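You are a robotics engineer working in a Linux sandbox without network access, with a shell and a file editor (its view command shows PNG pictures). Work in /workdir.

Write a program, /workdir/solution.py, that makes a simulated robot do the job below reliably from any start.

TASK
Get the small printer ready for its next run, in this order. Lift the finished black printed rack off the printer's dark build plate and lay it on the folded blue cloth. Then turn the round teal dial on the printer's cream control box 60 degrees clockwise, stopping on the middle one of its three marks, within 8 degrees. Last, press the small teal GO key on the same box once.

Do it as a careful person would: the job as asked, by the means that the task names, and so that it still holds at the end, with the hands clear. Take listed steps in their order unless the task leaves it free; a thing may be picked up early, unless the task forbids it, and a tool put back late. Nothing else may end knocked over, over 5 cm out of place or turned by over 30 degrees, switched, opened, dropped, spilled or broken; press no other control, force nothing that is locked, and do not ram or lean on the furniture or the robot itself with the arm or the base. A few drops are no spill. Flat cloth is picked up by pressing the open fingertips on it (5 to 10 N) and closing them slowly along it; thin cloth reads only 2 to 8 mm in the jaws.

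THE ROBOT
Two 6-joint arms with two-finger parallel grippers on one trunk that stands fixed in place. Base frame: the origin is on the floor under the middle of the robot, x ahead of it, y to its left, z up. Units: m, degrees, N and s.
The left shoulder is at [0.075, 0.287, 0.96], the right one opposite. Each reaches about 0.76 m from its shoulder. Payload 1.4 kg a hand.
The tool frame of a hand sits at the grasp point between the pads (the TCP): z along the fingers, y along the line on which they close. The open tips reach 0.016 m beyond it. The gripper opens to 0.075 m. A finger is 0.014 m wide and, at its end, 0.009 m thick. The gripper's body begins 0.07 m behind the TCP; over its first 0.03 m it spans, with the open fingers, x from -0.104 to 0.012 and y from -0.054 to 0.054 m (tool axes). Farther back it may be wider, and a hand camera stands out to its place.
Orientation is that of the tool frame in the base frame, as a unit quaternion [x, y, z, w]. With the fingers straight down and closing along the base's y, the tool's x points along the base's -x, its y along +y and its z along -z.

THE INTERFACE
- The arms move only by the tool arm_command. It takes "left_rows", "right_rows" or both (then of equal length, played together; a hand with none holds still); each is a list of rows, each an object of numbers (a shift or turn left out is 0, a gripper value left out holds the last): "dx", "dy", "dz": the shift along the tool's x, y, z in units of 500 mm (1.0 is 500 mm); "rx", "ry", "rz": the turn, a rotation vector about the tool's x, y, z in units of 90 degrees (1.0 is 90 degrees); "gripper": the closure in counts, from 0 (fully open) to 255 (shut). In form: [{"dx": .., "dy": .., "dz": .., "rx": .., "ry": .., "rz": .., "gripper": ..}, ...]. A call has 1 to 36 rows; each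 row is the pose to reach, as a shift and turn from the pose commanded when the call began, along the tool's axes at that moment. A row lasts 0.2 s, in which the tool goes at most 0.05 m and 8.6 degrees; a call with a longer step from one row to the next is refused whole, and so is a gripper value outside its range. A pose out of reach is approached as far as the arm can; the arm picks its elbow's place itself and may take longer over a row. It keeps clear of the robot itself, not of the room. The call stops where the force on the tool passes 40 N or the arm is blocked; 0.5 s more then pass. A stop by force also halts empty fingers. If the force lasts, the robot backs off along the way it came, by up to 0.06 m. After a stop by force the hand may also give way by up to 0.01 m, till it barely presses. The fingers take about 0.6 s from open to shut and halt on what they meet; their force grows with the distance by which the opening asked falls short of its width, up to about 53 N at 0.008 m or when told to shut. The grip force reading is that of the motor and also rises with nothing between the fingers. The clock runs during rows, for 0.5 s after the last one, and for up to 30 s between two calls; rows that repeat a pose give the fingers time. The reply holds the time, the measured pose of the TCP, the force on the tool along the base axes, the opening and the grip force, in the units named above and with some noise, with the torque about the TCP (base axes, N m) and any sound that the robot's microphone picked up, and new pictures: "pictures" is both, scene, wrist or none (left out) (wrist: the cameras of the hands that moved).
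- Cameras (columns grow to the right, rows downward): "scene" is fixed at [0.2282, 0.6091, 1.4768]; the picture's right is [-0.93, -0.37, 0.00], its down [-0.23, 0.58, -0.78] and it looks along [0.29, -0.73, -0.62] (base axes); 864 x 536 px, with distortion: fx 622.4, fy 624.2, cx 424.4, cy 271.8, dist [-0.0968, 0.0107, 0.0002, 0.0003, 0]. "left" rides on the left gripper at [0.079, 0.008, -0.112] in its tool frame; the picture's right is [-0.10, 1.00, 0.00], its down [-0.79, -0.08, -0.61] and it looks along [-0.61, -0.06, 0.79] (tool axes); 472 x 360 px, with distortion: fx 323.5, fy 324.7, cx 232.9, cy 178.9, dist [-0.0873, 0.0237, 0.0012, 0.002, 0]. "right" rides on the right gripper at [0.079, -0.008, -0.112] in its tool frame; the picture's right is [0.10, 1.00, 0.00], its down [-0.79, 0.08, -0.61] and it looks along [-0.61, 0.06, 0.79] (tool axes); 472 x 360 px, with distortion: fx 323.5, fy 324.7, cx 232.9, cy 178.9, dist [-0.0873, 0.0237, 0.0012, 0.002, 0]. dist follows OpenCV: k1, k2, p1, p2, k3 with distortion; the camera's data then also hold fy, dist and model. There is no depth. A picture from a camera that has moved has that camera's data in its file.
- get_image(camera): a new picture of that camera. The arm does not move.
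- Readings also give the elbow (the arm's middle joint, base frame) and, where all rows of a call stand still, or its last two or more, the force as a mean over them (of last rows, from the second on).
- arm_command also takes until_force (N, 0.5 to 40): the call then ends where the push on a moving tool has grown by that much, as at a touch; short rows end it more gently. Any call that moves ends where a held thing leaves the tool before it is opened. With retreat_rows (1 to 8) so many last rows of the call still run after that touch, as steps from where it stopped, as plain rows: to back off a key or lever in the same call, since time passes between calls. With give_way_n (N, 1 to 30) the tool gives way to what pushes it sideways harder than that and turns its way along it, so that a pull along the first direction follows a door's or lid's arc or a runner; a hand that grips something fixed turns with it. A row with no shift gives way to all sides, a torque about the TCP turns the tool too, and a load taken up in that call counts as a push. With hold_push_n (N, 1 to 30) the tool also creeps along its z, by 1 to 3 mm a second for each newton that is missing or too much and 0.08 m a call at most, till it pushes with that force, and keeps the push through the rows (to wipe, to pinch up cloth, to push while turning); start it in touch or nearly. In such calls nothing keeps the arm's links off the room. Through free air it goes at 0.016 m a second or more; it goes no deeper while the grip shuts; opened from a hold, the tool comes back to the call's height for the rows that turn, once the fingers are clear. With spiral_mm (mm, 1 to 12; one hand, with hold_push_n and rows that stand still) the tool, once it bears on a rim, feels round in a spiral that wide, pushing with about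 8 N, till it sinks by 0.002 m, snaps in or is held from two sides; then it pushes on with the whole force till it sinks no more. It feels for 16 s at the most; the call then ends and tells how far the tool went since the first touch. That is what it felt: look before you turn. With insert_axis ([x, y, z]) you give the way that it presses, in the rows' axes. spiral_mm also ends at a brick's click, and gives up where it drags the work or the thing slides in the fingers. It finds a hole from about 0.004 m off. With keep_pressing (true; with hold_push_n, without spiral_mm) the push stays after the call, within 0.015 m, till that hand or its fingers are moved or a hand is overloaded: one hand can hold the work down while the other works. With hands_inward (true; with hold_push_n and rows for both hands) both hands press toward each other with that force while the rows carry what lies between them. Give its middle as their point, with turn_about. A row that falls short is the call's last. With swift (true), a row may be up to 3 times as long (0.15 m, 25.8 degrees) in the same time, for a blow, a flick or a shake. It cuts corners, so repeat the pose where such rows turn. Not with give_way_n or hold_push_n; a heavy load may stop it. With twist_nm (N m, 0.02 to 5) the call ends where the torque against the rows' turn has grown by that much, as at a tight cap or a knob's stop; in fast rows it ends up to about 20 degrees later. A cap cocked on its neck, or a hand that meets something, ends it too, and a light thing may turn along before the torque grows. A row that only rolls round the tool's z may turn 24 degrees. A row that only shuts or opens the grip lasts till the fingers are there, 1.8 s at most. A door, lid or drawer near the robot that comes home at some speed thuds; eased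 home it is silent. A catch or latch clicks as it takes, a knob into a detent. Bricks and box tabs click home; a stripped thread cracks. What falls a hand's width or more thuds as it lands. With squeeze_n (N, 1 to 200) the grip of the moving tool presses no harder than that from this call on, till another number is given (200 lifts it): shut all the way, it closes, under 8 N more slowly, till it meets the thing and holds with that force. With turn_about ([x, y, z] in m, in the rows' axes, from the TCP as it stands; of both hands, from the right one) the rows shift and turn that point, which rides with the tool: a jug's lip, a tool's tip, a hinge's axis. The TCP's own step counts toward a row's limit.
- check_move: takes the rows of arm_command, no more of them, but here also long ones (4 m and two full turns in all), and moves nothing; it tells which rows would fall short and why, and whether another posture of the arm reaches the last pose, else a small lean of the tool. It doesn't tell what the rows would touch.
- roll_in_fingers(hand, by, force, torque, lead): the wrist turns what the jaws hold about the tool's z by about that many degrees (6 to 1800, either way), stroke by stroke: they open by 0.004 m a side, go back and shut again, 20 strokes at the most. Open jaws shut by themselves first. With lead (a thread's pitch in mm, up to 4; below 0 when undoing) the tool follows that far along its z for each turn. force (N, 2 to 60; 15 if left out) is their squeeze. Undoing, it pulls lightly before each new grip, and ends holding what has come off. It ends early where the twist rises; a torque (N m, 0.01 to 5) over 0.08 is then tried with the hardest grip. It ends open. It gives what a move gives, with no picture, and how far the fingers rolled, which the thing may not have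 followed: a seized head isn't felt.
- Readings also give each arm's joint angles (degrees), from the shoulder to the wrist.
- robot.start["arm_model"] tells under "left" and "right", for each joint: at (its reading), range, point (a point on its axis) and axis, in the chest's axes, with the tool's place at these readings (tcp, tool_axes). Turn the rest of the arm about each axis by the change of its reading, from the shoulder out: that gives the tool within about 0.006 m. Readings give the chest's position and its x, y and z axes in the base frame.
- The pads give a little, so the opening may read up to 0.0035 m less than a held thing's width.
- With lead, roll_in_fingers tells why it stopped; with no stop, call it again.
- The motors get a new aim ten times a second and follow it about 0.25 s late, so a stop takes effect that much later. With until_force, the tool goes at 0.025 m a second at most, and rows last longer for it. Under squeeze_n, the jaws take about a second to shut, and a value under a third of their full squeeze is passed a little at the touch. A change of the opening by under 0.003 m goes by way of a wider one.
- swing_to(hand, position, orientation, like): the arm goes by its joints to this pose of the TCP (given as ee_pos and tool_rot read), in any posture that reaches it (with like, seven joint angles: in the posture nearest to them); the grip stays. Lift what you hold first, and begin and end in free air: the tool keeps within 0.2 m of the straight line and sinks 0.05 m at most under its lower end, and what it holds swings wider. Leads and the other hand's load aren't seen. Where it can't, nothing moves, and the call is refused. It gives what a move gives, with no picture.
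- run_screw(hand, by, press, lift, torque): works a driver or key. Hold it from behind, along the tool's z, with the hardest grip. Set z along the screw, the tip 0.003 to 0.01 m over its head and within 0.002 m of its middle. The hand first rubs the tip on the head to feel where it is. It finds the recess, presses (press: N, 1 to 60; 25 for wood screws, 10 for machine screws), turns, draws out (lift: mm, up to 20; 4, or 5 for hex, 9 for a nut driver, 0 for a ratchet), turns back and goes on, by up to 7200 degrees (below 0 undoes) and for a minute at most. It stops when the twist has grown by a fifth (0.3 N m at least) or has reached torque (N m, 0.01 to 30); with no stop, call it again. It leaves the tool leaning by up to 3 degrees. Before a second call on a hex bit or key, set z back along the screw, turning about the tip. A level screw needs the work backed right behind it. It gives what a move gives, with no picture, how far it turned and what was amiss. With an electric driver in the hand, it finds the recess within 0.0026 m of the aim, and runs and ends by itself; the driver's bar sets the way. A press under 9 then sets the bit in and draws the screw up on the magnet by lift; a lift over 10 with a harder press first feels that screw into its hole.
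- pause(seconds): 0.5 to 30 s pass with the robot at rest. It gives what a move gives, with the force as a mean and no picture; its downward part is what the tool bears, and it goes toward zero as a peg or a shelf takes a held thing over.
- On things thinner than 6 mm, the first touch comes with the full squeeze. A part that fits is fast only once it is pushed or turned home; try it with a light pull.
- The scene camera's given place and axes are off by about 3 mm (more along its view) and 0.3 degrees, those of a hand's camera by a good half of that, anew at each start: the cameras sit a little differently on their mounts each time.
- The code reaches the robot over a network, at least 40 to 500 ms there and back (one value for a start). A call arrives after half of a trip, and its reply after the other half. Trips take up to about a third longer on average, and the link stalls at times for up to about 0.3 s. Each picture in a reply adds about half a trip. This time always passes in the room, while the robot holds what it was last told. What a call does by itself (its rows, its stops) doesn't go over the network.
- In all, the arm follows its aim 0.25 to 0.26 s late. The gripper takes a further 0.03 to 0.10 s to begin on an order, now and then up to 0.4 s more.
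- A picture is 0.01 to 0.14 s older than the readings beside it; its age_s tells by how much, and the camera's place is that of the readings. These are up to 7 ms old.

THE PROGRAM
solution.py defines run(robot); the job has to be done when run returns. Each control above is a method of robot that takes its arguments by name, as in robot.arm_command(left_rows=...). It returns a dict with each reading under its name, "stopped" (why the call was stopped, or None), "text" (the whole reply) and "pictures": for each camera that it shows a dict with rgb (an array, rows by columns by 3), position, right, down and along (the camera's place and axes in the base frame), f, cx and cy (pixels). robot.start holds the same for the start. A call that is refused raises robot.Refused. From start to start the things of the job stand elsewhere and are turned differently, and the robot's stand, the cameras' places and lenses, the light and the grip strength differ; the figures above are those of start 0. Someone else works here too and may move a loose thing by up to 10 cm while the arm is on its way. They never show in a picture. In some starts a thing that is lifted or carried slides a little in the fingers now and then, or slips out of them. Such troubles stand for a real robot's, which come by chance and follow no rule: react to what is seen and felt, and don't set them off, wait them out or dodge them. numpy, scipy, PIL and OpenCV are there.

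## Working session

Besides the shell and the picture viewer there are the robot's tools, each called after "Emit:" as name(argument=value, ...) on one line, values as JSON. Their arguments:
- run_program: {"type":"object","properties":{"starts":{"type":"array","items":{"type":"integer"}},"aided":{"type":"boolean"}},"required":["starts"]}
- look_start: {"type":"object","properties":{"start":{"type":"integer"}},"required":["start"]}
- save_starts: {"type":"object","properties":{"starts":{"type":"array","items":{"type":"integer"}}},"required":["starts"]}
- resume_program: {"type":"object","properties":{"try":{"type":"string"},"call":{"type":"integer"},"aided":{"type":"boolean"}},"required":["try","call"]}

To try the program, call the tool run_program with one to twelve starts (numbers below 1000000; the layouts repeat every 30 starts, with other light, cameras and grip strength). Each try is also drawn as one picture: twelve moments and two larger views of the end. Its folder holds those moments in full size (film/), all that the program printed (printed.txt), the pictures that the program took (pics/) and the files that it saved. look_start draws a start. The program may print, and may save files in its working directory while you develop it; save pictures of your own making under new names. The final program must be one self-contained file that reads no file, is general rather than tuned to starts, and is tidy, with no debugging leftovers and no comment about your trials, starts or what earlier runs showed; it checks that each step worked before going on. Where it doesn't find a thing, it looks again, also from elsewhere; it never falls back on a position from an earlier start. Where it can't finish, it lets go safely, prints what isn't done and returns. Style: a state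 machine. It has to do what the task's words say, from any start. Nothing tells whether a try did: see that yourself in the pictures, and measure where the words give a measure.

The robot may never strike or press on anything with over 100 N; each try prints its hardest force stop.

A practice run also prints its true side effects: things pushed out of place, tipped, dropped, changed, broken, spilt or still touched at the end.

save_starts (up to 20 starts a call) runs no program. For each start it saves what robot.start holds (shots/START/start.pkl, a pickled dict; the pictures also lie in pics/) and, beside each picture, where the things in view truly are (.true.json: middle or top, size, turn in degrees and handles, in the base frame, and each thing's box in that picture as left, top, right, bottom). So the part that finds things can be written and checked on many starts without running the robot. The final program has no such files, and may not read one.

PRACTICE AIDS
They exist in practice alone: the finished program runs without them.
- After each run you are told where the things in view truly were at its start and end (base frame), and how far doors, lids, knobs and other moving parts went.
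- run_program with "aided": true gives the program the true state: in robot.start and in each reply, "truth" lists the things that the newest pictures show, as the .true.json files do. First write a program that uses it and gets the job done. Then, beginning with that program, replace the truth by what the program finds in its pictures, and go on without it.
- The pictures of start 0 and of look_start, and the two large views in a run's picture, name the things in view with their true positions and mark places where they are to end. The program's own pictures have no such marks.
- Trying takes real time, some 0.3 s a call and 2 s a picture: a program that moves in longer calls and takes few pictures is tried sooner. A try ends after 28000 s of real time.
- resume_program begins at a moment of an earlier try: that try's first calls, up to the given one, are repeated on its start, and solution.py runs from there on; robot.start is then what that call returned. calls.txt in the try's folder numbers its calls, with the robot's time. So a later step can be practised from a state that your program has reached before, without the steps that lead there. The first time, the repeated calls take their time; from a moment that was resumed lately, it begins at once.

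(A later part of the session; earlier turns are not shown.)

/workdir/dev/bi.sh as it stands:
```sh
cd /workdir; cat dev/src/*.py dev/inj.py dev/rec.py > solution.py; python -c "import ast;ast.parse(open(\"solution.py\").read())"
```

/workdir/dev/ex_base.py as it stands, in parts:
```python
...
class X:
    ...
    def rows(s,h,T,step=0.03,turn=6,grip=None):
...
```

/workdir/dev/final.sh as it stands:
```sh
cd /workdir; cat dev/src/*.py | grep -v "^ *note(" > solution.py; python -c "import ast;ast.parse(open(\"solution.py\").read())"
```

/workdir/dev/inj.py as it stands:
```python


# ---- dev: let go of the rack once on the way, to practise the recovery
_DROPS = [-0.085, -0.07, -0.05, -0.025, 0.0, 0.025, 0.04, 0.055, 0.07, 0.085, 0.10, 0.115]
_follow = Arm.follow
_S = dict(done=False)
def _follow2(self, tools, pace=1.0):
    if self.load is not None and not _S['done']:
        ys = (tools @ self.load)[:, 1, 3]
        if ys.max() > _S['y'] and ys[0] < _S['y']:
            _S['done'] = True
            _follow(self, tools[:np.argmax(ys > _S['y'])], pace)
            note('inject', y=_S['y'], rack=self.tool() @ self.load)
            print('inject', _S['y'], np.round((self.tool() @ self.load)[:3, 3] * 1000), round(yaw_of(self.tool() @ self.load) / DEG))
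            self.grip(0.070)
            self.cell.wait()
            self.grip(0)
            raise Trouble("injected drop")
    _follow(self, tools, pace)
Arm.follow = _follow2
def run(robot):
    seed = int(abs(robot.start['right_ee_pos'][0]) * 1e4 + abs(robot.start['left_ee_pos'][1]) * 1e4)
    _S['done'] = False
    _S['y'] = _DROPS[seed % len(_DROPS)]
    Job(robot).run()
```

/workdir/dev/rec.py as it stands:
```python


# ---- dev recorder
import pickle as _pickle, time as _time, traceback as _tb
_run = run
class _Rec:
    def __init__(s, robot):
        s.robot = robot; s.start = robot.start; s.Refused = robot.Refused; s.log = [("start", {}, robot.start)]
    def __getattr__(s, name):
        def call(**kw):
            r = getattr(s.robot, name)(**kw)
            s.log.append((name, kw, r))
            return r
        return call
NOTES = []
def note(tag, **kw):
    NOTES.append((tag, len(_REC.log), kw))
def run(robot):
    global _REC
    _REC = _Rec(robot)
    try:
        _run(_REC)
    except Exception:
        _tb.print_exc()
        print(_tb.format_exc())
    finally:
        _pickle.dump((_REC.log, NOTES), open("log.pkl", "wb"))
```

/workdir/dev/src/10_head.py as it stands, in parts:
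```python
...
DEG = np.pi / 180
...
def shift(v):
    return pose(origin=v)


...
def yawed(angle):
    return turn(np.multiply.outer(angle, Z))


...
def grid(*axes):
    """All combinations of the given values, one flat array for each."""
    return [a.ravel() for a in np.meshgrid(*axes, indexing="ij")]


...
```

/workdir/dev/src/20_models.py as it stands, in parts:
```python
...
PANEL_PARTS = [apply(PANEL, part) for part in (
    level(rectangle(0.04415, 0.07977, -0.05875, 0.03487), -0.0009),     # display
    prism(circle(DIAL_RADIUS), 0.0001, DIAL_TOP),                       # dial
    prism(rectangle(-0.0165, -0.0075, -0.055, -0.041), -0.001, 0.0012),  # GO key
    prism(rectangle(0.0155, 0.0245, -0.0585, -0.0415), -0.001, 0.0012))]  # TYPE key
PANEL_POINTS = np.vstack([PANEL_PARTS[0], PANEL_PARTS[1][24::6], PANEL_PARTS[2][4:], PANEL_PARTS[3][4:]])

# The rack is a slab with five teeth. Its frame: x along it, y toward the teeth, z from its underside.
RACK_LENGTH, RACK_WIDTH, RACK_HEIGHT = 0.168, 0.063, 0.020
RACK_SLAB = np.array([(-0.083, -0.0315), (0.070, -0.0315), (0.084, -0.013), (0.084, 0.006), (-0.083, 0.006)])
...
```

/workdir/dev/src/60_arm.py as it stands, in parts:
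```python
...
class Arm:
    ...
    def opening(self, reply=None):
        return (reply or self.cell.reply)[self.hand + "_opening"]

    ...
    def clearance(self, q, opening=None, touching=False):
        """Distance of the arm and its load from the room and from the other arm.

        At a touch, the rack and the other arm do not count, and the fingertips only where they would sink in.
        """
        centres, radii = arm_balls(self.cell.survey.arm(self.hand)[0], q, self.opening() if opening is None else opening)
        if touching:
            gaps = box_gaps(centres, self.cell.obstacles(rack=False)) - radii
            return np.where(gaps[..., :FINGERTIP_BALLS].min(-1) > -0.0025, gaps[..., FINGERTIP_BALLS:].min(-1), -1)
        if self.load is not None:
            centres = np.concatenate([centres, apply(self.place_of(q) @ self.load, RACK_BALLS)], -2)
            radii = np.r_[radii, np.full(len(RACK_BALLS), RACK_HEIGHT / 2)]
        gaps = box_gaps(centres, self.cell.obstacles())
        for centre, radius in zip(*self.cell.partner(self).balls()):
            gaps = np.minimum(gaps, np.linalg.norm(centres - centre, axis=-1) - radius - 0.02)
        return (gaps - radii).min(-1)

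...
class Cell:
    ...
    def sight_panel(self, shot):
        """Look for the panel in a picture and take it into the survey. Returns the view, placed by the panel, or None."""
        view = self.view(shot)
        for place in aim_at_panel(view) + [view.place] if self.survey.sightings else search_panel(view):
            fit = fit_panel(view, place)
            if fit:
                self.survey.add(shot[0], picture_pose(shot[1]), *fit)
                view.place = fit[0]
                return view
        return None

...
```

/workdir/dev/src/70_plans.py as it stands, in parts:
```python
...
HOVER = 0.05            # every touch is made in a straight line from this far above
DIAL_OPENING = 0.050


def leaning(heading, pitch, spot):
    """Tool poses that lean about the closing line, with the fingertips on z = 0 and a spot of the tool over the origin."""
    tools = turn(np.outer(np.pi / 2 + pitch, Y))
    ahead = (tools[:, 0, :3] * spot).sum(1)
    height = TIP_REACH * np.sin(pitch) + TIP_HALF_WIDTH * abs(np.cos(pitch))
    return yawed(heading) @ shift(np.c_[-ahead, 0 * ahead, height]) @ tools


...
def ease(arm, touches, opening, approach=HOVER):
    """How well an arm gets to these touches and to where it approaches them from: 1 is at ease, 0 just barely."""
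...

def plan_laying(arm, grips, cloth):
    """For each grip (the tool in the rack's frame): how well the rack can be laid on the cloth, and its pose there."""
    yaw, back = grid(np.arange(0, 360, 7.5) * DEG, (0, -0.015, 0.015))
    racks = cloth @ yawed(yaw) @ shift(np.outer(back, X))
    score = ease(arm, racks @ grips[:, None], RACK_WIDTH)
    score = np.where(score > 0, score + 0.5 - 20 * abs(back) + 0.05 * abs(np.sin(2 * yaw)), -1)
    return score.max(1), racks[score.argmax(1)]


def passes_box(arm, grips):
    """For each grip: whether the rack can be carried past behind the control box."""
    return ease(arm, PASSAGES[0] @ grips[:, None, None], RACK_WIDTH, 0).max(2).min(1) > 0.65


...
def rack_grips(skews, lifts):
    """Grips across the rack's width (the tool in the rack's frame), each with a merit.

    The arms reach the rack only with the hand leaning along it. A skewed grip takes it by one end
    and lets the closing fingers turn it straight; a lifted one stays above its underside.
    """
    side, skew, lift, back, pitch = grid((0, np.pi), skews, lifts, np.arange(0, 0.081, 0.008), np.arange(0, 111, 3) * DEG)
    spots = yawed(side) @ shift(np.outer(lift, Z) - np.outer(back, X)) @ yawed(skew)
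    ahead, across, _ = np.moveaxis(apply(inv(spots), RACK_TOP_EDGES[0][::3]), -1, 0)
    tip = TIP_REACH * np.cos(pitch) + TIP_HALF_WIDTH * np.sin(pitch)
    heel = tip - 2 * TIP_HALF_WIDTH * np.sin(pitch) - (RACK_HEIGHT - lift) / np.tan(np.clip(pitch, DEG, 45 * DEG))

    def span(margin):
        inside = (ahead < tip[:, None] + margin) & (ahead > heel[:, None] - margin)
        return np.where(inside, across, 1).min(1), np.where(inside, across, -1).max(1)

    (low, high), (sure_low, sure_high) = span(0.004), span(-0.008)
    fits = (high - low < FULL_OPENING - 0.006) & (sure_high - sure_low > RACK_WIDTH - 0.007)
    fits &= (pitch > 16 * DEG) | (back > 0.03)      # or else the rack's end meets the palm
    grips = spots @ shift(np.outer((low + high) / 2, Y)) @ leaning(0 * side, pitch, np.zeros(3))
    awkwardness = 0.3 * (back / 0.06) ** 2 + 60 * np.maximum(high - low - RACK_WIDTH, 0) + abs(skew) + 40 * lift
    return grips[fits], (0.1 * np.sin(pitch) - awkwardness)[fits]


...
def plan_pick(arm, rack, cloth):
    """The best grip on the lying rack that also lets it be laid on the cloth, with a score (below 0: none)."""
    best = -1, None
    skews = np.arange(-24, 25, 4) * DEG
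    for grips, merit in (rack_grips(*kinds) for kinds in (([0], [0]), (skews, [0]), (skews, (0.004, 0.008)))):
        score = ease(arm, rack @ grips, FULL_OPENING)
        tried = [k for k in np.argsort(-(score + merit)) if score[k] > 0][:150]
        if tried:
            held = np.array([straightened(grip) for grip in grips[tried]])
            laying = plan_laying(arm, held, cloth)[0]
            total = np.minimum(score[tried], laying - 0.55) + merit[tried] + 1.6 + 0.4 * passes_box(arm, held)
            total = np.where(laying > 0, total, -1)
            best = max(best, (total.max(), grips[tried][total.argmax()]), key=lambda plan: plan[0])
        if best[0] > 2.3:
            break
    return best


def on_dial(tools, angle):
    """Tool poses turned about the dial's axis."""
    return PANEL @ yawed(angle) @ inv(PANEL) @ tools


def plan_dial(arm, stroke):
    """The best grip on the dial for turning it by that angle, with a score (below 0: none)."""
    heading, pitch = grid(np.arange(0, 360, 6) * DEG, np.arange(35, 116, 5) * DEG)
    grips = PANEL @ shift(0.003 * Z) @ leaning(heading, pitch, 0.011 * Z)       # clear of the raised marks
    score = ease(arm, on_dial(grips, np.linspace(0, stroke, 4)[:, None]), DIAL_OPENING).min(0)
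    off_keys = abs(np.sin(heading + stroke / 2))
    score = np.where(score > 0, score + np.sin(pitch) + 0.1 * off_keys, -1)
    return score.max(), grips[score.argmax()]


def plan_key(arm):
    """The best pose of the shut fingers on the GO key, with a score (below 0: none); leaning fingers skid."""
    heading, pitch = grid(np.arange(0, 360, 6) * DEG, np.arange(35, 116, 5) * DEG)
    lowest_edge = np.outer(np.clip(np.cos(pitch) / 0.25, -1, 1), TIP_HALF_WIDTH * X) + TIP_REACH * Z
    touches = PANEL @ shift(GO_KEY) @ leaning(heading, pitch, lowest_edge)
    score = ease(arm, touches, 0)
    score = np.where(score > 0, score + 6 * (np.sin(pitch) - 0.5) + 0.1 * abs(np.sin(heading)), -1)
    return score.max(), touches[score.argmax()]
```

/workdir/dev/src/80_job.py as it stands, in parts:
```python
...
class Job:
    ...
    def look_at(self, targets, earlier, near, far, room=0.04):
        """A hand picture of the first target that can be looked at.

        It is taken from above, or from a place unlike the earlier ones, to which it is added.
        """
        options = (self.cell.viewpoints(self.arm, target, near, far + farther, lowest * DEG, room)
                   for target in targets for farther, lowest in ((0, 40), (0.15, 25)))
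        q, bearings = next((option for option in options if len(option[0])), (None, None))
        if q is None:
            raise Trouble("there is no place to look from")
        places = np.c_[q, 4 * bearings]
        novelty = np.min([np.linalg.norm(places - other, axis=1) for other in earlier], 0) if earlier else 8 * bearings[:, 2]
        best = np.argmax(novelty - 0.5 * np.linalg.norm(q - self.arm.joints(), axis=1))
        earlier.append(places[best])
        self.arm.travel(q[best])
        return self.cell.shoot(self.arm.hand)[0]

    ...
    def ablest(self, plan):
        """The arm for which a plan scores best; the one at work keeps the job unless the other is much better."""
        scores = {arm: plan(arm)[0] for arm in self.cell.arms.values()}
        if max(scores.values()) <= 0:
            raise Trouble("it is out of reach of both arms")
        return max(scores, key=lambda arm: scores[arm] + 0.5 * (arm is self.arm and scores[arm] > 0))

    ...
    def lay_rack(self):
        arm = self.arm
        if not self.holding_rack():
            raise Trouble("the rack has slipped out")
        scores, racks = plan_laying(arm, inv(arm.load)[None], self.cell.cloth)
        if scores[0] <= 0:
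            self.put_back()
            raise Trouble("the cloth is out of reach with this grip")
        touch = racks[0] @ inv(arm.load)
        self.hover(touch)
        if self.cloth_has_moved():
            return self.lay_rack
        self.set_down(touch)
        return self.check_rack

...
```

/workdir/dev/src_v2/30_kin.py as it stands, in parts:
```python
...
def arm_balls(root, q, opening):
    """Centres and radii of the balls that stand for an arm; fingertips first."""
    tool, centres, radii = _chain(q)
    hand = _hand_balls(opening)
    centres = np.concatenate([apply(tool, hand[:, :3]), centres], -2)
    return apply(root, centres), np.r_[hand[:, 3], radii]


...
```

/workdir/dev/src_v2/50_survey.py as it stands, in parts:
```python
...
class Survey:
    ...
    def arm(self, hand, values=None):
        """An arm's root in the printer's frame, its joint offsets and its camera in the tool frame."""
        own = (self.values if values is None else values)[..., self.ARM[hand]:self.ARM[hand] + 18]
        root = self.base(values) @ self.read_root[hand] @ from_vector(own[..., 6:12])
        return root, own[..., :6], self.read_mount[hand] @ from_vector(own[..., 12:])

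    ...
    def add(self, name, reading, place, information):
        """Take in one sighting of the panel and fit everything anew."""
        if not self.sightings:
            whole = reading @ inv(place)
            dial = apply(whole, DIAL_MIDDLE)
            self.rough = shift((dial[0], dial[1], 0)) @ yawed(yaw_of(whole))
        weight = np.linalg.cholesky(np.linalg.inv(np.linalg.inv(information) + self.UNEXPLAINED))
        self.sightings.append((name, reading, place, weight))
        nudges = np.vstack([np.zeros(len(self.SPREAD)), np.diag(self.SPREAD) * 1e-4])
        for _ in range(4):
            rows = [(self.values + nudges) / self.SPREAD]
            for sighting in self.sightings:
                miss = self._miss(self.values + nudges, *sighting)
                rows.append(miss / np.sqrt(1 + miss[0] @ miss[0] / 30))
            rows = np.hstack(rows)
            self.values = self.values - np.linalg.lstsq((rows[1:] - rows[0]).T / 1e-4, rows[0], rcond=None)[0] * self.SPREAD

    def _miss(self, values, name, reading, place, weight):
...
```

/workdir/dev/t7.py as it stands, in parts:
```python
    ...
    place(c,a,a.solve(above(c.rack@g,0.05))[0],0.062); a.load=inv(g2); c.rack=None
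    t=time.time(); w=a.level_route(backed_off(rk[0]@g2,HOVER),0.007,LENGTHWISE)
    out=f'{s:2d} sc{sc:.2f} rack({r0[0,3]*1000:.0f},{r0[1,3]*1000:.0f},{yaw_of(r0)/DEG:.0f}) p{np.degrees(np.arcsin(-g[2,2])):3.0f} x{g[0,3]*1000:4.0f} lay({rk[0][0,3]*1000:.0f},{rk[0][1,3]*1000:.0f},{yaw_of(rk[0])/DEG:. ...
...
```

```bash
cd /workdir; python - <<'E'
import re
def sub(p,a,b):
    p='dev/src/'+p; s=open(p).read(); assert a in s,(p,a); open(p,'w').write(s.replace(a,b))
sub('20_models.py','PANEL_POINTS = np.vstack([PANEL_PARTS[0], PANEL_PARTS[1][24::6], PANEL_PARTS[2][4:], PANEL_PARTS[3][4:]])\n','')
sub('20_models.py','RACK_LENGTH, RACK_WIDTH, RACK_HEIGHT = 0.168, 0.063, 0.020','RACK_WIDTH, RACK_HEIGHT = 0.063, 0.020')
sub('50_survey.py','''            self.values = self.values - np.linalg.lstsq((rows[1:] - rows[0]).T / 1e-4, rows[0], rcond=None)[0] * self.SPREAD
''','''            slopes = (rows[1:] - rows[0]).T / 1e-4
            self.values = self.values - np.linalg.lstsq(slopes, rows[0], rcond=None)[0] * self.SPREAD
''')
sub('60_arm.py','''        centres, radii = arm_balls(self.cell.survey.arm(self.hand)[0], q, self.opening() if opening is None else opening)
''','''        opening = self.opening() if opening is None else opening
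        centres, radii = arm_balls(self.cell.survey.arm(self.hand)[0], q, opening)
''')
sub('60_arm.py','"""Look for the panel in a picture and take it into the survey. Returns the view, placed by the panel, or None."""','"""Take the panel in a picture into the survey. Returns the view, placed by the panel, or None."""')
sub('70_plans.py','"""Tool poses that lean about the closing line, with the fingertips on z = 0 and a spot of the tool over the origin."""','"""Tool poses that lean about the closing line, the fingertips on z = 0 and a spot of the tool over the origin."""')
sub('70_plans.py','''    side, skew, lift, back, pitch = grid((0, np.pi), skews, lifts, np.arange(0, 0.081, 0.008), np.arange(0, 111, 3) * DEG)
''','''    backs, pitches = np.arange(0, 0.081, 0.008), np.arange(0, 111, 3) * DEG
    side, skew, lift, back, pitch = grid((0, np.pi), skews, lifts, backs, pitches)
''')
sub('80_job.py','''        novelty = np.min([np.linalg.norm(places - other, axis=1) for other in earlier], 0) if earlier else 8 * bearings[:, 2]
        best = np.argmax(novelty - 0.5''','''        distances = [np.linalg.norm(places - other, axis=1) for other in earlier]
        merit = np.min(distances, 0) if earlier else 8 * bearings[:, 2]
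        best = np.argmax(merit - 0.5''')
# clearer plan scores
sub('70_plans.py','''    """For each grip (the tool in the rack's frame): how well the rack can be laid on the cloth, and its pose there."""
    yaw, back = grid(np.arange(0, 360, 7.5) * DEG, (0, -0.015, 0.015))
    racks = cloth @ yawed(yaw) @ shift(np.outer(back, X))
    score = ease(arm, racks @ grips[:, None], RACK_WIDTH)
    score = np.where(score > 0, score + 0.5 - 20 * abs(back) + 0.05 * abs(np.sin(2 * yaw)), -1)
    return score.max(1), racks[score.argmax(1)]
''','''    """For each grip (the tool in the rack's frame): the score of the best way to lay the rack, and its pose then."""
    yaw, back = grid(np.arange(0, 360, 7.5) * DEG, (0, -0.015, 0.015))
    racks = cloth @ yawed(yaw) @ shift(np.outer(back, X))
    centred, diagonal = -20 * abs(back), 0.05 * abs(np.sin(2 * yaw))
    score = rated(ease(arm, racks @ grips[:, None], RACK_WIDTH), centred + diagonal)
    return score.max(1), racks[score.argmax(1)]
''')
sub('70_plans.py','''def plan_laying(''','''def rated(easiness, merit):
    """A plan's score: its ease and its other merits, or NO_PLAN where the arm does not get there."""
    return np.where(easiness > 0, easiness + merit, NO_PLAN)


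def plan_laying(''')
sub('70_plans.py','''DIAL_OPENING = 0.050
''','''DIAL_OPENING = 0.050
NO_PLAN = -np.inf       # the score of what cannot be done
''')
sub('70_plans.py','''    """The best grip on the lying rack that also lets it be laid on the cloth, with a score (below 0: none)."""
    best = -1, None
''','''    """The best grip on the lying rack that also lets it be laid on the cloth, as (score, grip).

    Plain grips are tried first, and awkward ones only until a good one is found.
    """
    best = NO_PLAN, None
''')
sub('70_plans.py','''            total = np.minimum(score[tried], laying - 0.55) + merit[tried] + 1.6 + 0.4 * passes_box(arm, held)
            total = np.where(laying > 0, total, -1)
''','''            total = np.minimum(score[tried], laying - 0.05) + merit[tried] + 0.4 * passes_box(arm, held)
''')
sub('70_plans.py','if best[0] > 2.3:','if best[0] > 0.7:')
sub('70_plans.py','''    """The best grip on the dial for turning it by that angle, with a score (below 0: none)."""''','''    """The best grip on the dial for turning it by that angle, as (score, tool pose)."""''')
sub('70_plans.py','''    score = ease(arm, on_dial(grips, np.linspace(0, stroke, 4)[:, None]), DIAL_OPENING).min(0)
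    off_keys = abs(np.sin(heading + stroke / 2))
    score = np.where(score > 0, score + np.sin(pitch) + 0.1 * off_keys, -1)
''','''    easiness = ease(arm, on_dial(grips, np.linspace(0, stroke, 4)[:, None]), DIAL_OPENING).min(0)
    steep, off_keys = np.sin(pitch), 0.1 * abs(np.sin(heading + stroke / 2))
    score = rated(easiness, steep + off_keys)
''')
sub('70_plans.py','''    """The best pose of the shut fingers on the GO key, with a score (below 0: none); leaning fingers skid."""''','''    """The best pose of the shut fingers on the GO key, as (score, tool pose); leaning fingers skid."""''')
sub('70_plans.py','''    score = ease(arm, touches, 0)
    score = np.where(score > 0, score + 6 * (np.sin(pitch) - 0.5) + 0.1 * abs(np.sin(heading)), -1)
''','''    steep, along_key = 6 * np.sin(pitch), 0.1 * abs(np.sin(heading))
    score = rated(ease(arm, touches, 0), steep + along_key)
''')
sub('80_job.py','if max(scores.values()) <= 0:','if max(scores.values()) == NO_PLAN:')
sub('80_job.py','scores[arm] + 0.5 * (arm is self.arm and scores[arm] > 0))','scores[arm] + 0.5 * (arm is self.arm))')
sub('80_job.py','if scores[0] <= 0:','if scores[0] == NO_PLAN:')
E
sed -n 1,200p dev/src/70_plans.py | sed -n 22,125p; sed -i 's/if sc<0: print(s,.none.); continue/if g is None: print(s,"none"); continue/; s/w=a.level_route(backed_off(rk\[0\]@g2,HOVER),0.007,LENGTHWISE)/w=a.level_route(backed_off(rk[0]@g2,HOVER),0.007,PASSAGES[0])/' dev/t7.py; python dev/t7.py
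```

```text
def ease(arm, touches, opening, approach=HOVER):
    """How well an arm gets to these touches and to where it approaches them from: 1 is at ease, 0 just barely."""
    q, room = arm.solve(np.stack([touches, backed_off(touches, approach)]))
    score = np.minimum(room.min(0) / (12 * DEG), 1)
    gaps = arm.clearance(q[:, score > 0], opening, touching=True)
    score[score > 0] = np.minimum(score[score > 0], (gaps.min(0, initial=1) - 0.004) / 0.014)
    return score


def rated(easiness, merit):
    """A plan's score: its ease and its other merits, or NO_PLAN where the arm does not get there."""
    return np.where(easiness > 0, easiness + merit, NO_PLAN)


def plan_laying(arm, grips, cloth):
    """For each grip (the tool in the rack's frame): the score of the best way to lay the rack, and its pose then."""
    yaw, back = grid(np.arange(0, 360, 7.5) * DEG, (0, -0.015, 0.015))
    racks = cloth @ yawed(yaw) @ shift(np.outer(back, X))
    centred, diagonal = -20 * abs(back), 0.05 * abs(np.sin(2 * yaw))
    score = rated(ease(arm, racks @ grips[:, None], RACK_WIDTH), centred + diagonal)
    return score.max(1), racks[score.argmax(1)]


def passes_box(arm, grips):
    """For each grip: whether the rack can be carried past behind the control box."""
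    return ease(arm, PASSAGES[0] @ grips[:, None, None], RACK_WIDTH, 0).max(2).min(1) > 0.65


def upright(rack):
    """The hand takes a rack that lies on its back as it would take an upright one in its place."""
    return rack if rack[2, 2] > 0 else rack @ UPTURN


def rack_grips(skews, lifts):
    """Grips across the rack's width (the tool in the rack's frame), each with a merit.

    The arms reach the rack only with the hand leaning along it. A skewed grip takes it by one end
    and lets the closing fingers turn it straight; a lifted one stays above its underside.
    """
    backs, pitches = np.arange(0, 0.081, 0.008), np.arange(0, 111, 3) * DEG
    side, skew, lift, back, pitch = grid((0, np.pi), skews, lifts, backs, pitches)
    spots = yawed(side) @ shift(np.outer(lift, Z) - np.outer(back, X)) @ yawed(skew)
    ahead, across, _ = np.moveaxis(apply(inv(spots), RACK_TOP_EDGES[0][::3]), -1, 0)
    tip = TIP_REACH * np.cos(pitch) + TIP_HALF_WIDTH * np.sin(pitch)
    heel = tip - 2 * TIP_HALF_WIDTH * np.sin(pitch) - (RACK_HEIGHT - lift) / np.tan(np.clip(pitch, DEG, 45 * DEG))

    def span(margin):
        inside = (ahead < tip[:, None] + margin) & (ahead > heel[:, None] - margin)
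        return np.where(inside, across, 1).min(1), np.where(inside, across, -1).max(1)

    (low, high), (sure_low, sure_high) = span(0.004), span(-0.008)
    fits = (high - low < FULL_OPENING - 0.006) & (sure_high - sure_low > RACK_WIDTH - 0.007)
    fits &= (pitch > 16 * DEG) | (back > 0.03)      # or else the rack's end meets the palm
    grips = spots @ shift(np.outer((low + high) / 2, Y)) @ leaning(0 * side, pitch, np.zeros(3))
    awkwardness = 0.3 * (back / 0.06) ** 2 + 60 * np.maximum(high - low - RACK_WIDTH, 0) + abs(skew) + 40 * lift
    return grips[fits], (0.1 * np.sin(pitch) - awkwardness)[fits]


def straightened(grip):
    """A grip as it is once the fingers have turned the rack straight and centred it."""
    skew = wrap(np.arctan2(-grip[0, 1], grip[1, 1]), np.pi)
    return pose(yawed(-skew)[:3, :3] @ grip[:3, :3], grip[:3, 3] * (1, 0, 1))


def plan_pick(arm, rack, cloth):
    """The best grip on the lying rack that also lets it be laid on the cloth, as (score, grip).

    Plain grips are tried first, and awkward ones only until a good one is found.
    """
    best = NO_PLAN, None
    skews = np.arange(-24, 25, 4) * DEG
    for grips, merit in (rack_grips(*kinds) for kinds in (([0], [0]), (skews, [0]), (skews, (0.004, 0.008)))):
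        score = ease(arm, rack @ grips, FULL_OPENING)
        tried = [k for k in np.argsort(-(score + merit)) if score[k] > 0][:150]
        if tried:
            held = np.array([straightened(grip) for grip in grips[tried]])
            laying = plan_laying(arm, held, cloth)[0]
            total = np.minimum(score[tried], laying - 0.05) + merit[tried] + 0.4 * passes_box(arm, held)
            best = max(best, (total.max(), grips[tried][total.argmax()]), key=lambda plan: plan[0])
        if best[0] > 0.7:
            break
    return best


def on_dial(tools, angle):
    """Tool poses turned about the dial's axis."""
    return PANEL @ yawed(angle) @ inv(PANEL) @ tools


def plan_dial(arm, stroke):
    """The best grip on the dial for turning it by that angle, as (score, tool pose)."""
    heading, pitch = grid(np.arange(0, 360, 6) * DEG, np.arange(35, 116, 5) * DEG)
    grips = PANEL @ shift(0.003 * Z) @ leaning(heading, pitch, 0.011 * Z)       # clear of the raised marks
    easiness = ease(arm, on_dial(grips, np.linspace(0, stroke, 4)[:, None]), DIAL_OPENING).min(0)
    steep, off_keys = np.sin(pitch), 0.1 * abs(np.sin(heading + stroke / 2))
    score = rated(easiness, steep + off_keys)
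    return score.max(), grips[score.argmax()]


def plan_key(arm):
    """The best pose of the shut fingers on the GO key, as (score, tool pose); leaning fingers skid."""
    heading, pitch = grid(np.arange(0, 360, 6) * DEG, np.arange(35, 116, 5) * DEG)
    lowest_edge = np.outer(np.clip(np.cos(pitch) / 0.25, -1, 1), TIP_HALF_WIDTH * X) + TIP_REACH * Z
    touches = PANEL @ shift(GO_KEY) @ leaning(heading, pitch, lowest_edge)
 0 sc1.30 rack(72,-188,-0) p 21 x -40 lay(-7,158,-14) (106,-115,0) (120,65,0) room 16 gap 11 dial h-42 p75 0.7
 1 sc1.39 rack(71,-187,-0) p 30 x -24 lay(16,292,16) (106,-115,0) (120,65,8) room 17 gap 9 dial h-54 p85 0.8
 2 sc1.35 rack(72,-188,-0) p 21 x -32 lay(17,281,16) (106,-115,0) (120,65,8) room 17 gap 9 dial h-54 p85 0.8
 3 sc1.42 rack(72,-187,-0) p 36 x -16 lay(20,280,21) (106,-115,-0) (120,65,8) room 16 gap 9 dial h-54 p85 0.8
 4 sc1.39 rack(72,-188,-0) p 21 x -24 lay(-13,223,34) (106,-115,0) (120,65,8) room 12 gap 9 dial h-54 p85 0.7
 5 sc0.42 rack(14,-182,-83) p 27 x -79 lay(-14,229,2) (106,-115,-16) (120,65,-16) room 13 gap 9 dial h-42 p75 0.6
 6 sc0.69 rack(9,-173,87) p 27 x  72 lay(-27,198,-144) (106,-115,164) (120,65,180) room 16 gap 11 dial h-54 p85 0.6
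 7 sc1.30 rack(72,-188,-0) p 21 x -40 lay(-35,147,-48) (106,-115,-0) (120,65,-16) room 16 gap 11 dial h-42 p75 0.5
 8 sc1.31 rack(23,-192,94) p 33 x  40 lay(-10,190,166) (106,-115,164) (120,65,164) room 12 gap 9 dial h-54 p85 0.7
 9 sc1.40 rack(72,-187,-0) p 30 x -24 lay(-1,271,1) (106,-115,0) (120,65,-0) room 17 gap 11 dial h-54 p85 0.7
10 sc1.46 rack(71,-187,-0) p 36 x   0 lay(4,185,-10) (106,-115,-0) (120,65,0) room 16 gap 11 dial h-54 p85 0.7
11 sc1.36 rack(71,-187,-0) p 27 x -24 lay(17,219,-6) (106,-115,-8) (120,65,8) room 13 gap 10 dial h-48 p80 0.7
12 sc1.39 rack(72,-188,-0) p 21 x -24 lay(-25,197,-8) (106,-115,-0) (120,65,-0) room 12 gap 11 dial h-54 p85 0.6
13 sc1.44 rack(16,-204,-88) p 30 x  -8 lay(-21,185,26) (106,-115,-16) (120,65,-16) room 18 gap 9 dial h-54 p85 0.9
14 sc1.30 rack(73,-187,-0) p 21 x -40 lay(-1,250,10) (106,-115,0) (120,65,8) room 16 gap 9 dial h-42 p75 0.6
15 sc1.09 rack(72,-187,-0) p 18 x -64 lay(-30,291,43) (106,-115,0) (120,65,8) room 13 gap 9 dial h-24 p70 0.5
16 sc0.67 rack(9,-196,96) p 24 x  72 lay(-9,286,-172) (106,-115,164) (120,65,164) room 18 gap 9 dial h-42 p75 0.8
17 sc0.99 rack(8,-258,87) p 30 x  56 lay(-30,162,-160) (106,-115,164) (120,65,172) room 18 gap 10 dial h-54 p85 0.8
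18 sc1.40 rack(72,-187,-0) p 30 x -24 lay(-35,156,35) (106,-115,-0) (120,65,8) room 16 gap 9 dial h-54 p85 0.8
19 sc1.35 rack(56,-312,174) p 21 x  24 lay(-24,229,-152) (106,-115,-172) (120,65,-172) room 14 gap 9 dial h138 p80 0.6
20 sc1.40 rack(71,-187,-0) p 27 x -24 lay(-11,173,-35) (106,-115,-8) (120,65,-8) room 13 gap 11 dial h-48 p80 0.7
21 sc1.40 rack(72,-187,-0) p 33 x -24 lay(21,153,13) (106,-115,-0) (120,65,8) room 12 gap 9 dial h-54 p85 0.8
22 sc1.40 rack(72,-187,-0) p 30 x -24 lay(-10,144,24) (106,-115,0) (120,65,8) room 17 gap 9 dial h-54 p85 0.8
23 sc1.46 rack(72,-188,-0) p 42 x  -8 lay(-10,288,72) (106,-115,8) (120,65,8) room 23 gap 9 dial h-54 p85 0.7
24 sc1.40 rack(71,-187,-0) p 27 x -24 lay(3,322,19) (106,-115,-0) (120,65,8) room 12 gap 9 dial h-48 p80 0.6
25 sc1.28 rack(6,-238,-81) p 27 x -40 lay(-2,165,3) (106,-115,-16) (120,65,-16) room 15 gap 9 dial h-54 p85 0.8
26 sc1.46 rack(2,-176,97) p 39 x   8 lay(11,214,-153) (106,-115,164) (120,65,172) room 14 gap 10 dial h-54 p85 0.8
27 sc1.36 rack(72,-188,-0) p 21 x -24 lay(12,315,11) (106,-115,-0) (120,65,0) room 12 gap 11 dial h-54 p85 0.8
28 sc0.78 rack(108,-305,4) p 27 x -56 lay(-15,175,40) NO WAY dial h60 p55 0.2
29 sc1.45 rack(72,-187,-0) p 33 x  -8 lay(-6,225,-8) (106,-115,0) (120,65,0) room 20 gap 11 dial h-54 p85 0.7
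```

```bash
cd /workdir; cp -r dev/src dev/src_v3; sed -i 's/0.085, 0.10, 0.115\]/0.085, 0.14, 0.115]/' dev/inj.py; sh dev/bi.sh
```

```text
(no output)
```

Emit:
run_program(starts=[36,30,26,10,18,14], aided=true)

```text
start 36: the program ran to its end; ended at 313 s after 140 calls; force stops 0; side effects: none; picture: runs/033_start36/film.png
truly, at the start (base frame, m): printed tool rack middle [0.7, -0.168, 0.86], turned 132.0 degrees; folded cleaning cloth middle [0.412, 0.069, 0.77], turned 126.0 degrees; small printer dial middle [0.57, -0.053, 0.803], turned to 0.0 degrees (shut 0.0, open 120.0); go key middle [0.597, -0.094, 0.794], slid to -0.0 (shut 0.0, open 0.002); usb stick middle [0.403, 0.354, 0.764], turned -25.0 degrees; printed enclosure middle [0.385, 0.485, 0.771], turned -45.0 degrees; nozzle dish middle [0.463, 0.414, 0.767], turned 45.0 degrees; brass nozzle middle [0.471, 0.422, 0.769], turned -45.0 degrees; art brush middle [0.246, 0.501, 0.765], turned -43.0 degrees; marker pen middle [0.251, 0.534, 0.769], turned -48.0 degrees; crimson pla spool middle [0.59, 0.308, 0.81], turned -25.0 degrees; dryer dial middle [0.404, 0.563, 0.784], turned to 0.0 degrees (shut 0.0, open 120.0); printed plaque middle [0.302, 0.564, 0.767], turned -45.0 degrees; printed sensor case middle [0.509, 0.488, 0.768], turned -54.0 degrees; dryer start key middle [0.365, 0.612, 0.786], slid to -0.0 (shut 0.0, open 0.002); glue stick middle [0.534, 0.569, 0.808], turned -45.0 degrees
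truly, at the end (base frame, m): printed tool rack middle [0.417, 0.071, 0.79], turned -113.0 degrees; folded cleaning cloth middle [0.412, 0.069, 0.77], turned 126.0 degrees; small printer dial middle [0.57, -0.053, 0.803], turned to 59.6 degrees (shut 0.0, open 120.0); go key middle [0.597, -0.094, 0.794], slid to -0.0 (shut 0.0, open 0.002); art brush middle [0.246, 0.501, 0.765], turned -43.0 degrees; marker pen middle [0.251, 0.534, 0.769], turned -48.0 degrees; printed plaque middle [0.302, 0.564, 0.767], turned -45.0 degrees; printed enclosure middle [0.385, 0.485, 0.771], turned -45.0 degrees; filler tin lid middle [0.165, 0.61, 0.762], turned -20.0 degrees; filler tin middle [0.233, 0.636, 0.771], turned -45.0 degrees; dryer dial middle [0.404, 0.563, 0.784], turned to 0.0 degrees (shut 0.0, open 120.0); dryer start key middle [0.365, 0.612, 0.786], slid to -0.0 (shut 0.0, open 0.002); usb stick middle [0.403, 0.354, 0.764], turned -25.0 degrees; bench scale tare button middle [0.109, 0.668, 0.779], slid to -0.0 (shut 0.0, open 0.002); nozzle dish middle [0.463, 0.414, 0.767], turned 45.0 degrees; brass nozzle middle [0.471, 0.422, 0.769], turned -45.0 degrees
truly, parts that move: small printer dial turns from 0 (shut) to 120 (open) degrees: 0 at the start, 0 to 59.6 on the way, 59.6 at the end; go key slides from 0 (shut) to 2 (open) mm: -0 at the start, -0 to 1.7 on the way, -0 at the end; dryer dial turns from 0 (shut) to 120 (open) degrees: 0 at the start, 0 to 0 on the way, 0 at the end; dryer start key slides from 0 (shut) to 2 (open) mm: -0 at the start, -0 to -0 on the way, -0 at the end; bench scale tare button slides from 0 (shut) to 2 (open) mm: -0 at the start, -0 to -0 on the way, -0 at the end; small printer type key slides from 0 (shut) to 2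 (open) mm: -0 at the start, -0 to -0 on the way, -0 at the end; small printer head slides from -15 (shut) to 210 (open) mm: 0 at the start, 0 to 0 on the way, 0 at the end; small printer bed slides from 0 (shut) to 170 (open) mm: 0 at the start, 0 to 0 on the way, 0 at the end
inject -0.085 [101. -90. 880.] 166
lay_rack: injected drop
The printer is ready.

start 30: the program ran to its end; ended at 1272 s after 256 calls; force stops 0; side effects: none; picture: runs/033_start30/film.png
truly, at the start (base frame, m): printed tool rack middle [0.755, -0.063, 0.86], turned 45.0 degrees; folded cleaning cloth middle [0.454, 0.126, 0.77], turned -104.0 degrees; small printer dial middle [0.57, 0.017, 0.803], turned to 0.0 degrees (shut 0.0, open 120.0); go key middle [0.597, -0.023, 0.794], slid to -0.0 (shut 0.0, open 0.002); small printer type key middle [0.62, -0.003, 0.805], slid to -0.0 (shut 0.0, open 0.002); usb stick middle [0.403, 0.424, 0.764], turned -25.0 degrees
truly, at the end (base frame, m): printed tool rack middle [0.608, 0.147, 0.792], turned 33.0 degrees; folded cleaning cloth middle [0.45, 0.127, 0.77], turned -104.0 degrees; small printer dial middle [0.57, 0.017, 0.803], turned to 0.0 degrees (shut 0.0, open 120.0); go key middle [0.597, -0.023, 0.794], slid to -0.0 (shut 0.0, open 0.002); art brush middle [0.246, 0.571, 0.765], turned -43.0 degrees; marker pen middle [0.251, 0.605, 0.769], turned -48.0 degrees; printed enclosure middle [0.385, 0.555, 0.771], turned -45.0 degrees; printed plaque middle [0.302, 0.634, 0.767], turned -45.0 degrees; usb stick middle [0.403, 0.424, 0.764], turned -25.0 degrees; filler tin lid middle [0.164, 0.681, 0.762], turned -20.0 degrees; dryer dial middle [0.404, 0.634, 0.784], turned to 0.0 degrees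 (shut 0.0, open 120.0); filler tin middle [0.233, 0.707, 0.771], turned -45.0 degrees; dryer start key middle [0.365, 0.683, 0.786], slid to -0.0 (shut 0.0, open 0.002); nozzle dish middle [0.463, 0.485, 0.767], turned 45.0 degrees; bench scale tare button middle [0.109, 0.738, 0.779], slid to -0.0 (shut 0.0, open 0.002); printed sensor case middle [0.509, 0.559, 0.768], turned -54.0 degrees
truly, parts that move: small printer dial turns from 0 (shut) to 120 (open) degrees: 0 at the start, 0 to 0 on the way, 0 at the end; go key slides from 0 (shut) to 2 (open) mm: -0 at the start, -0 to -0 on the way, -0 at the end; small printer type key slides from 0 (shut) to 2 (open) mm: -0 at the start, -0 to -0 on the way, -0 at the end; dryer dial turns from 0 (shut) to 120 (open) degrees: 0 at the start, 0 to 0 on the way, 0 at the end; dryer start key slides from 0 (shut) to 2 (open) mm: -0 at the start, -0 to -0 on the way, -0 at the end; bench scale tare button slides from 0 (shut) to 2 (open) mm: -0 at the start, -0 to -0 on the way, -0 at the end; small printer head slides from -15 (shut) to 210 (open) mm: 0 at the start, 0 to 0 on the way, 0 at the end; small printer bed slides from 0 (shut) to 170 (open) mm: 0 at the start, 0 to 0 on the way, -0 at the end
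inject 0.04 [113.  36. 864.] 0
lay_rack: injected drop
find_things: it is out of reach of both arms
find_things: it is out of reach of both arms
find_things: it is out of reach of both arms
find_things: it is out of reach of both arms
find_things: the rack is not to be seen
find_things: it is out of reach of both arms
find_things: it is out of reach of both arms
find_things: it is out of reach of both arms
find_things: it is out of reach of both arms
Not done: lay the rack on the cloth; turn the dial to its middle mark; press GO

start 26: the program ran to its end; ended at 309 s after 142 calls; force stops 0; side effects: none; picture: runs/033_start26/film.png
truly, at the start (base frame, m): printed tool rack middle [0.662, -0.211, 0.86], turned 142.0 degrees; folded cleaning cloth middle [0.392, 0.071, 0.77], turned -153.0 degrees; small printer dial middle [0.535, -0.089, 0.803], turned to 0.0 degrees (shut 0.0, open 120.0); go key middle [0.562, -0.129, 0.794], slid to -0.0 (shut 0.0, open 0.002); usb stick middle [0.368, 0.318, 0.764], turned -25.0 degrees; brass nozzle middle [0.418, 0.369, 0.769], turned -45.0 degrees; printed enclosure middle [0.35, 0.449, 0.771], turned -45.0 degrees; nozzle dish middle [0.428, 0.378, 0.767], turned 45.0 degrees; brass nozzle middle [0.435, 0.386, 0.769], turned -45.0 degrees; art brush middle [0.211, 0.465, 0.765], turned -43.0 degrees; crimson pla spool middle [0.555, 0.272, 0.81], turned -25.0 degrees; marker pen middle [0.215, 0.499, 0.769], turned -48.0 degrees; dryer dial middle [0.369, 0.528, 0.784], turned to 0.0 degrees (shut 0.0, open 120.0); printed sensor case middle [0.474, 0.453, 0.768], turned -54.0 degrees; printed plaque middle [0.266, 0.528, 0.767], turned -45.0 degrees; dryer start key middle [0.329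, 0.577, 0.786], slid to -0.0 (shut 0.0, open 0.002)
truly, at the end (base frame, m): printed tool rack middle [0.402, 0.067, 0.79], turned 165.0 degrees; folded cleaning cloth middle [0.392, 0.071, 0.77], turned -153.0 degrees; small printer dial middle [0.535, -0.089, 0.803], turned to 59.9 degrees (shut 0.0, open 120.0); go key middle [0.562, -0.129, 0.794], slid to -0.0 (shut 0.0, open 0.002); marker pen middle [0.215, 0.499, 0.769], turned -48.0 degrees; art brush middle [0.211, 0.465, 0.765], turned -43.0 degrees; printed plaque middle [0.266, 0.528, 0.767], turned -45.0 degrees; dryer start key middle [0.329, 0.577, 0.786], slid to -0.0 (shut 0.0, open 0.002); filler tin middle [0.198, 0.601, 0.771], turned -45.0 degrees; printed enclosure middle [0.35, 0.449, 0.771], turned -45.0 degrees; filler tin lid middle [0.129, 0.575, 0.762], turned -20.0 degrees; dryer dial middle [0.369, 0.528, 0.784], turned to 0.0 degrees (shut 0.0, open 120.0); dryer lid middle [0.407, 0.676, 0.884], turned to -0.0 degrees (shut 0.0, open 95.0); bench scale tare button middle [0.073, 0.632, 0.779], slid to -0.0 (shut 0.0, open 0.002); usb stick middle [0.368, 0.318, 0.764], turned -25.0 degrees; brass nozzle middle [0.418, 0.369, 0.769], turned -45.0 degrees
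truly, parts that move: small printer dial turns from 0 (shut) to 120 (open) degrees: 0 at the start, 0 to 59.9 on the way, 59.9 at the end; go key slides from 0 (shut) to 2 (open) mm: -0 at the start, -0 to 2 on the way, -0 at the end; dryer dial turns from 0 (shut) to 120 (open) degrees: 0 at the start, 0 to 0 on the way, 0 at the end; dryer start key slides from 0 (shut) to 2 (open) mm: -0 at the start, -0 to -0 on the way, -0 at the end; dryer lid turns from 0 (shut) to 95 (open) degrees: -0 at the start, -0 to -0 on the way, -0 at the end; bench scale tare button slides from 0 (shut) to 2 (open) mm: -0 at the start, -0 to -0 on the way, -0 at the end; small printer type key slides from 0 (shut) to 2 (open) mm: -0 at the start, -0 to -0 on the way, -0 at the end; small printer head slides from -15 (shut) to 210 (open) mm: 0 at the start, 0 to 0 on the way, 0 at the end
inject 0.07 [112.  71. 869.] 178
lay_rack: injected drop
The printer is ready.

start 10: the program ran to its end; ended at 1214 s after 326 calls; force stops 0; side effects: tool rack was dropped, not set down; picture: runs/033_start10/film.png
truly, at the start (base frame, m): printed tool rack middle [0.684, -0.134, 0.86], turned 45.0 degrees; folded cleaning cloth middle [0.373, 0.081, 0.77], turned 88.0 degrees; small printer dial middle [0.5, -0.053, 0.803], turned to 0.0 degrees (shut 0.0, open 120.0); go key middle [0.527, -0.094, 0.794], slid to -0.0 (shut 0.0, open 0.002); small printer type key middle [0.549, -0.074, 0.805], slid to -0.0 (shut 0.0, open 0.002); small printer feed tube middle [0.62, 0.087, 1.117]; usb stick middle [0.332, 0.354, 0.764], turned -25.0 degrees; crimson pla spool middle [0.52, 0.308, 0.81], turned -25.0 degrees; nozzle dish middle [0.392, 0.414, 0.767],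 turned 45.0 degrees
truly, at the end (base frame, m): printed tool rack middle [0.509, 0.077, 0.781], turned 42.0 degrees; folded cleaning cloth middle [0.372, 0.082, 0.77], turned 88.0 degrees; small printer dial middle [0.5, -0.053, 0.803], turned to 0.0 degrees (shut 0.0, open 120.0); go key middle [0.527, -0.094, 0.794], slid to -0.0 (shut 0.0, open 0.002); art brush middle [0.175, 0.501, 0.765], turned -43.0 degrees; marker pen middle [0.18, 0.534, 0.769], turned -48.0 degrees; printed enclosure middle [0.314, 0.484, 0.771], turned -45.0 degrees; printed plaque middle [0.231, 0.564, 0.767], turned -45.0 degrees; dryer dial middle [0.334, 0.563, 0.784], turned to 0.0 degrees (shut 0.0, open 120.0); usb stick middle [0.332, 0.354, 0.764], turned -25.0 degrees; filler tin middle [0.162, 0.636, 0.771], turned -45.0 degrees; filler tin lid middle [0.094, 0.61, 0.762], turned -20.0 degrees; nozzle dish middle [0.392, 0.414, 0.767], turned 45.0 degrees; dryer lid middle [0.372, 0.712, 0.884], turned to -0.0 degrees (shut 0.0, open 95.0); printed sensor case middle [0.438, 0.488, 0.768], turned -54.0 degrees; glue stick middle [0.463, 0.569, 0.808], turned -45.0 degrees
truly, parts that move: small printer dial turns from 0 (shut) to 120 (open) degrees: 0 at the start, 0 to 0 on the way, 0 at the end; go key slides from 0 (shut) to 2 (open) mm: -0 at the start, -0 to -0 on the way, -0 at the end; small printer type key slides from 0 (shut) to 2 (open) mm: -0 at the start, -0 to -0 on the way, -0 at the end; dryer dial turns from 0 (shut) to 120 (open) degrees: 0 at the start, 0 to 0 on the way, 0 at the end; dryer lid turns from 0 (shut) to 95 (open) degrees: -0 at the start, -0 to -0 on the way, -0 at the end; small printer bed slides from 0 (shut) to 170 (open) mm: 0 at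 the start, 0 to 0 on the way, 0 at the end; small printer head slides from -15 (shut) to 210 (open) mm: 0 at the start, 0 to 0 on the way, 0 at the end; small printer beam slides from -80 (shut) to 80 (open) mm: 0 at the start, 0 to 0 on the way, 0 at the end
inject 0.085 [ 98.  82. 862.] 7
lay_rack: injected drop
pick_rack: the fingers did not get down beside the rack
pick_rack: the fingers did not get down beside the rack
pick_rack: the fingers did not get down beside the rack
pick_rack: the fingers did not get down beside the rack
pick_rack: the fingers did not get down beside the rack
pick_rack: the fingers did not get down beside the rack
pick_rack: the fingers did not get down beside the rack
pick_rack: the fingers did not get down beside the rack
pick_rack: the fingers did not get down beside the rack
Not done: lay the rack on the cloth; turn the dial to its middle mark; press GO

start 18: the program ran to its end; ended at 381 s after 151 calls; force stops 0; side effects: none; picture: runs/033_start18/film.png
truly, at the start (base frame, m): printed tool rack middle [0.719, -0.098, 0.86], turned 45.0 degrees; folded cleaning cloth middle [0.401, 0.069, 0.77], turned -145.0 degrees; small printer dial middle [0.535, -0.018, 0.803], turned to 0.0 degrees (shut 0.0, open 120.0); go key middle [0.562, -0.059, 0.794], slid to -0.0 (shut 0.0, open 0.002); usb stick middle [0.368, 0.389, 0.764], turned -25.0 degrees; brass nozzle middle [0.418, 0.44, 0.769], turned -45.0 degrees; nozzle dish middle [0.428, 0.449, 0.767], turned 45.0 degrees; brass nozzle middle [0.435, 0.457, 0.769], turned -45.0 degrees; crimson pla spool middle [0.555, 0.343, 0.81], turned -25.0 degrees; printed enclosure middle [0.35, 0.52, 0.771], turned -45.0 degrees; art brush middle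 [0.211, 0.536, 0.765], turned -43.0 degrees; small printer type key middle [0.585, -0.039, 0.805], slid to -0.0 (shut 0.0, open 0.002); printed sensor case middle [0.474, 0.523, 0.768], turned -54.0 degrees; marker pen middle [0.215, 0.569, 0.769], turned -48.0 degrees; printed plaque middle [0.266, 0.599, 0.767], turned -45.0 degrees; small printer feed tube middle [0.655, 0.122, 1.117]
truly, at the end (base frame, m): printed tool rack middle [0.402, 0.062, 0.79], turned -6.0 degrees; folded cleaning cloth middle [0.401, 0.069, 0.77], turned -145.0 degrees; small printer dial middle [0.535, -0.018, 0.803], turned to 59.2 degrees (shut 0.0, open 120.0); go key middle [0.562, -0.059, 0.794], slid to -0.0 (shut 0.0, open 0.002); art brush middle [0.211, 0.536, 0.765], turned -43.0 degrees; marker pen middle [0.215, 0.569, 0.769], turned -48.0 degrees; printed enclosure middle [0.35, 0.52, 0.771], turned -45.0 degrees; printed plaque middle [0.266, 0.599, 0.767], turned -45.0 degrees; usb stick middle [0.368, 0.389, 0.764], turned -25.0 degrees; brass nozzle middle [0.418, 0.44, 0.769], turned -45.0 degrees; nozzle dish middle [0.428, 0.449, 0.767], turned 45.0 degrees; brass nozzle middle [0.435, 0.457, 0.769], turned -45.0 degrees; filler tin middle [0.198, 0.672, 0.771], turned -45.0 degrees; filler tin lid middle [0.129, 0.646, 0.762], turned -20.0 degrees; printed sensor case middle [0.474, 0.523, 0.768], turned -54.0 degrees; dryer lid middle [0.407, 0.747, 0.884], turned to -0.0 degrees (shut 0.0, open 95.0)
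truly, parts that move: small printer dial turns from 0 (shut) to 120 (open) degrees: 0 at the start, 0 to 59.3 on the way, 59.2 at the end; go key slides from 0 (shut) to 2 (open) mm: -0 at the start, -0 to 2 on the way, -0 at the end; small printer type key slides from 0 (shut) to 2 (open) mm: -0 at the start, -0 to -0 on the way, -0 at the end; dryer lid turns from 0 (shut) to 95 (open) degrees: -0 at the start, -0 to -0 on the way, -0 at the end; small printer head slides from -15 (shut) to 210 (open) mm: 0 at the start, 0 to 0 on the way, 0 at the end; small printer bed slides from 0 (shut) to 170 (open) mm: 0 at the start, 0 to 0 on the way, 0 at the end; small printer beam slides from -80 (shut) to 80 (open) mm: 0 at the start, 0 to 0 on the way, 0 at the end; small printer power switch turns from -12 (shut) to 12 (open) degrees: 12 at the start, 12 to 12 on the way, 12 at the end
inject 0.14 [-17. 138. 825.] 32
lay_rack: injected drop
The printer is ready.

start 14: the program ran to its end; ended at 960 s after 229 calls; force stops 0; side effects: tool rack was dropped, not set down; picture: runs/033_start14/film.png
truly, at the start (base frame, m): printed tool rack middle [0.755, -0.063, 0.86], turned 45.0 degrees; folded cleaning cloth middle [0.393, 0.194, 0.77], turned 10.0 degrees; small printer dial middle [0.57, 0.017, 0.803], turned to 0.0 degrees (shut 0.0, open 120.0); go key middle [0.597, -0.023, 0.794], slid to -0.0 (shut 0.0, open 0.002); small printer type key middle [0.62, -0.004, 0.805], slid to -0.0 (shut 0.0, open 0.002); small printer feed tube middle [0.691, 0.157, 1.117]; usb stick middle [0.403, 0.424, 0.764], turned -25.0 degrees
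truly, at the end (base frame, m): printed tool rack middle [0.572, 0.138, 0.77], turned 52.0 degrees; folded cleaning cloth middle [0.393, 0.194, 0.77], turned 10.0 degrees; small printer dial middle [0.57, 0.017, 0.803], turned to 0.0 degrees (shut 0.0, open 120.0); go key middle [0.597, -0.023, 0.794], slid to -0.0 (shut 0.0, open 0.002); art brush middle [0.246, 0.571, 0.765], turned -43.0 degrees; marker pen middle [0.251, 0.605, 0.769], turned -48.0 degrees; printed enclosure middle [0.385, 0.555, 0.771], turned -45.0 degrees; usb stick middle [0.403, 0.424, 0.764], turned -25.0 degrees; printed plaque middle [0.302, 0.634, 0.767], turned -45.0 degrees; filler tin lid middle [0.165, 0.681, 0.762], turned -20.0 degrees; dryer dial middle [0.404, 0.634, 0.784], turned to 0.0 degrees (shut 0.0, open 120.0); filler tin middle [0.233, 0.707, 0.771], turned -45.0 degrees; nozzle dish middle [0.463, 0.484, 0.767], turned 45.0 degrees; dryer start key middle [0.365, 0.683, 0.786], slid to -0.0 (shut 0.0, open 0.002); bench scale tare button middle [0.109, 0.738, 0.779], slid to -0.0 (shut 0.0, open 0.002); printed sensor case middle [0.509, 0.559, 0.768], turned -54.0 degrees
truly, parts that move: small printer dial turns from 0 (shut) to 120 (open) degrees: 0 at the start, 0 to 0 on the way, 0 at the end; go key slides from 0 (shut) to 2 (open) mm: -0 at the start, -0 to -0 on the way, -0 at the end; small printer type key slides from 0 (shut) to 2 (open) mm: -0 at the start, -0 to -0 on the way, -0 at the end; dryer dial turns from 0 (shut) to 120 (open) degrees: 0 at the start, 0 to 0 on the way, 0 at the end; dryer start key slides from 0 (shut) to 2 (open) mm: -0 at the start, -0 to -0 on the way, -0 at the end; bench scale tare button slides from 0 (shut) to 2 (open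) mm: -0 at the start, -0 to -0 on the way, -0 at the end; small printer power switch turns from -12 (shut) to 12 (open) degrees: 12 at the start, 12 to 12 on the way, 12 at the end; small printer head slides from -15 (shut) to 210 (open) mm: 0 at the start, 0 to 0 on the way, 0 at the end
inject 0.115 [ 79. 113. 851.] 10
lay_rack: injected drop
pick_rack: the fingers did not get down beside the rack
pick_rack: the fingers did not close on the rack
find_things: it is out of reach of both arms
find_things: it is out of reach of both arms
find_things: it is out of reach of both arms
find_things: it is out of reach of both arms
find_things: it is out of reach of both arms
find_things: it is out of reach of both arms
find_things: it is out of reach of both arms
Not done: lay the rack on the cloth; turn the dial to its middle mark; press GO
```

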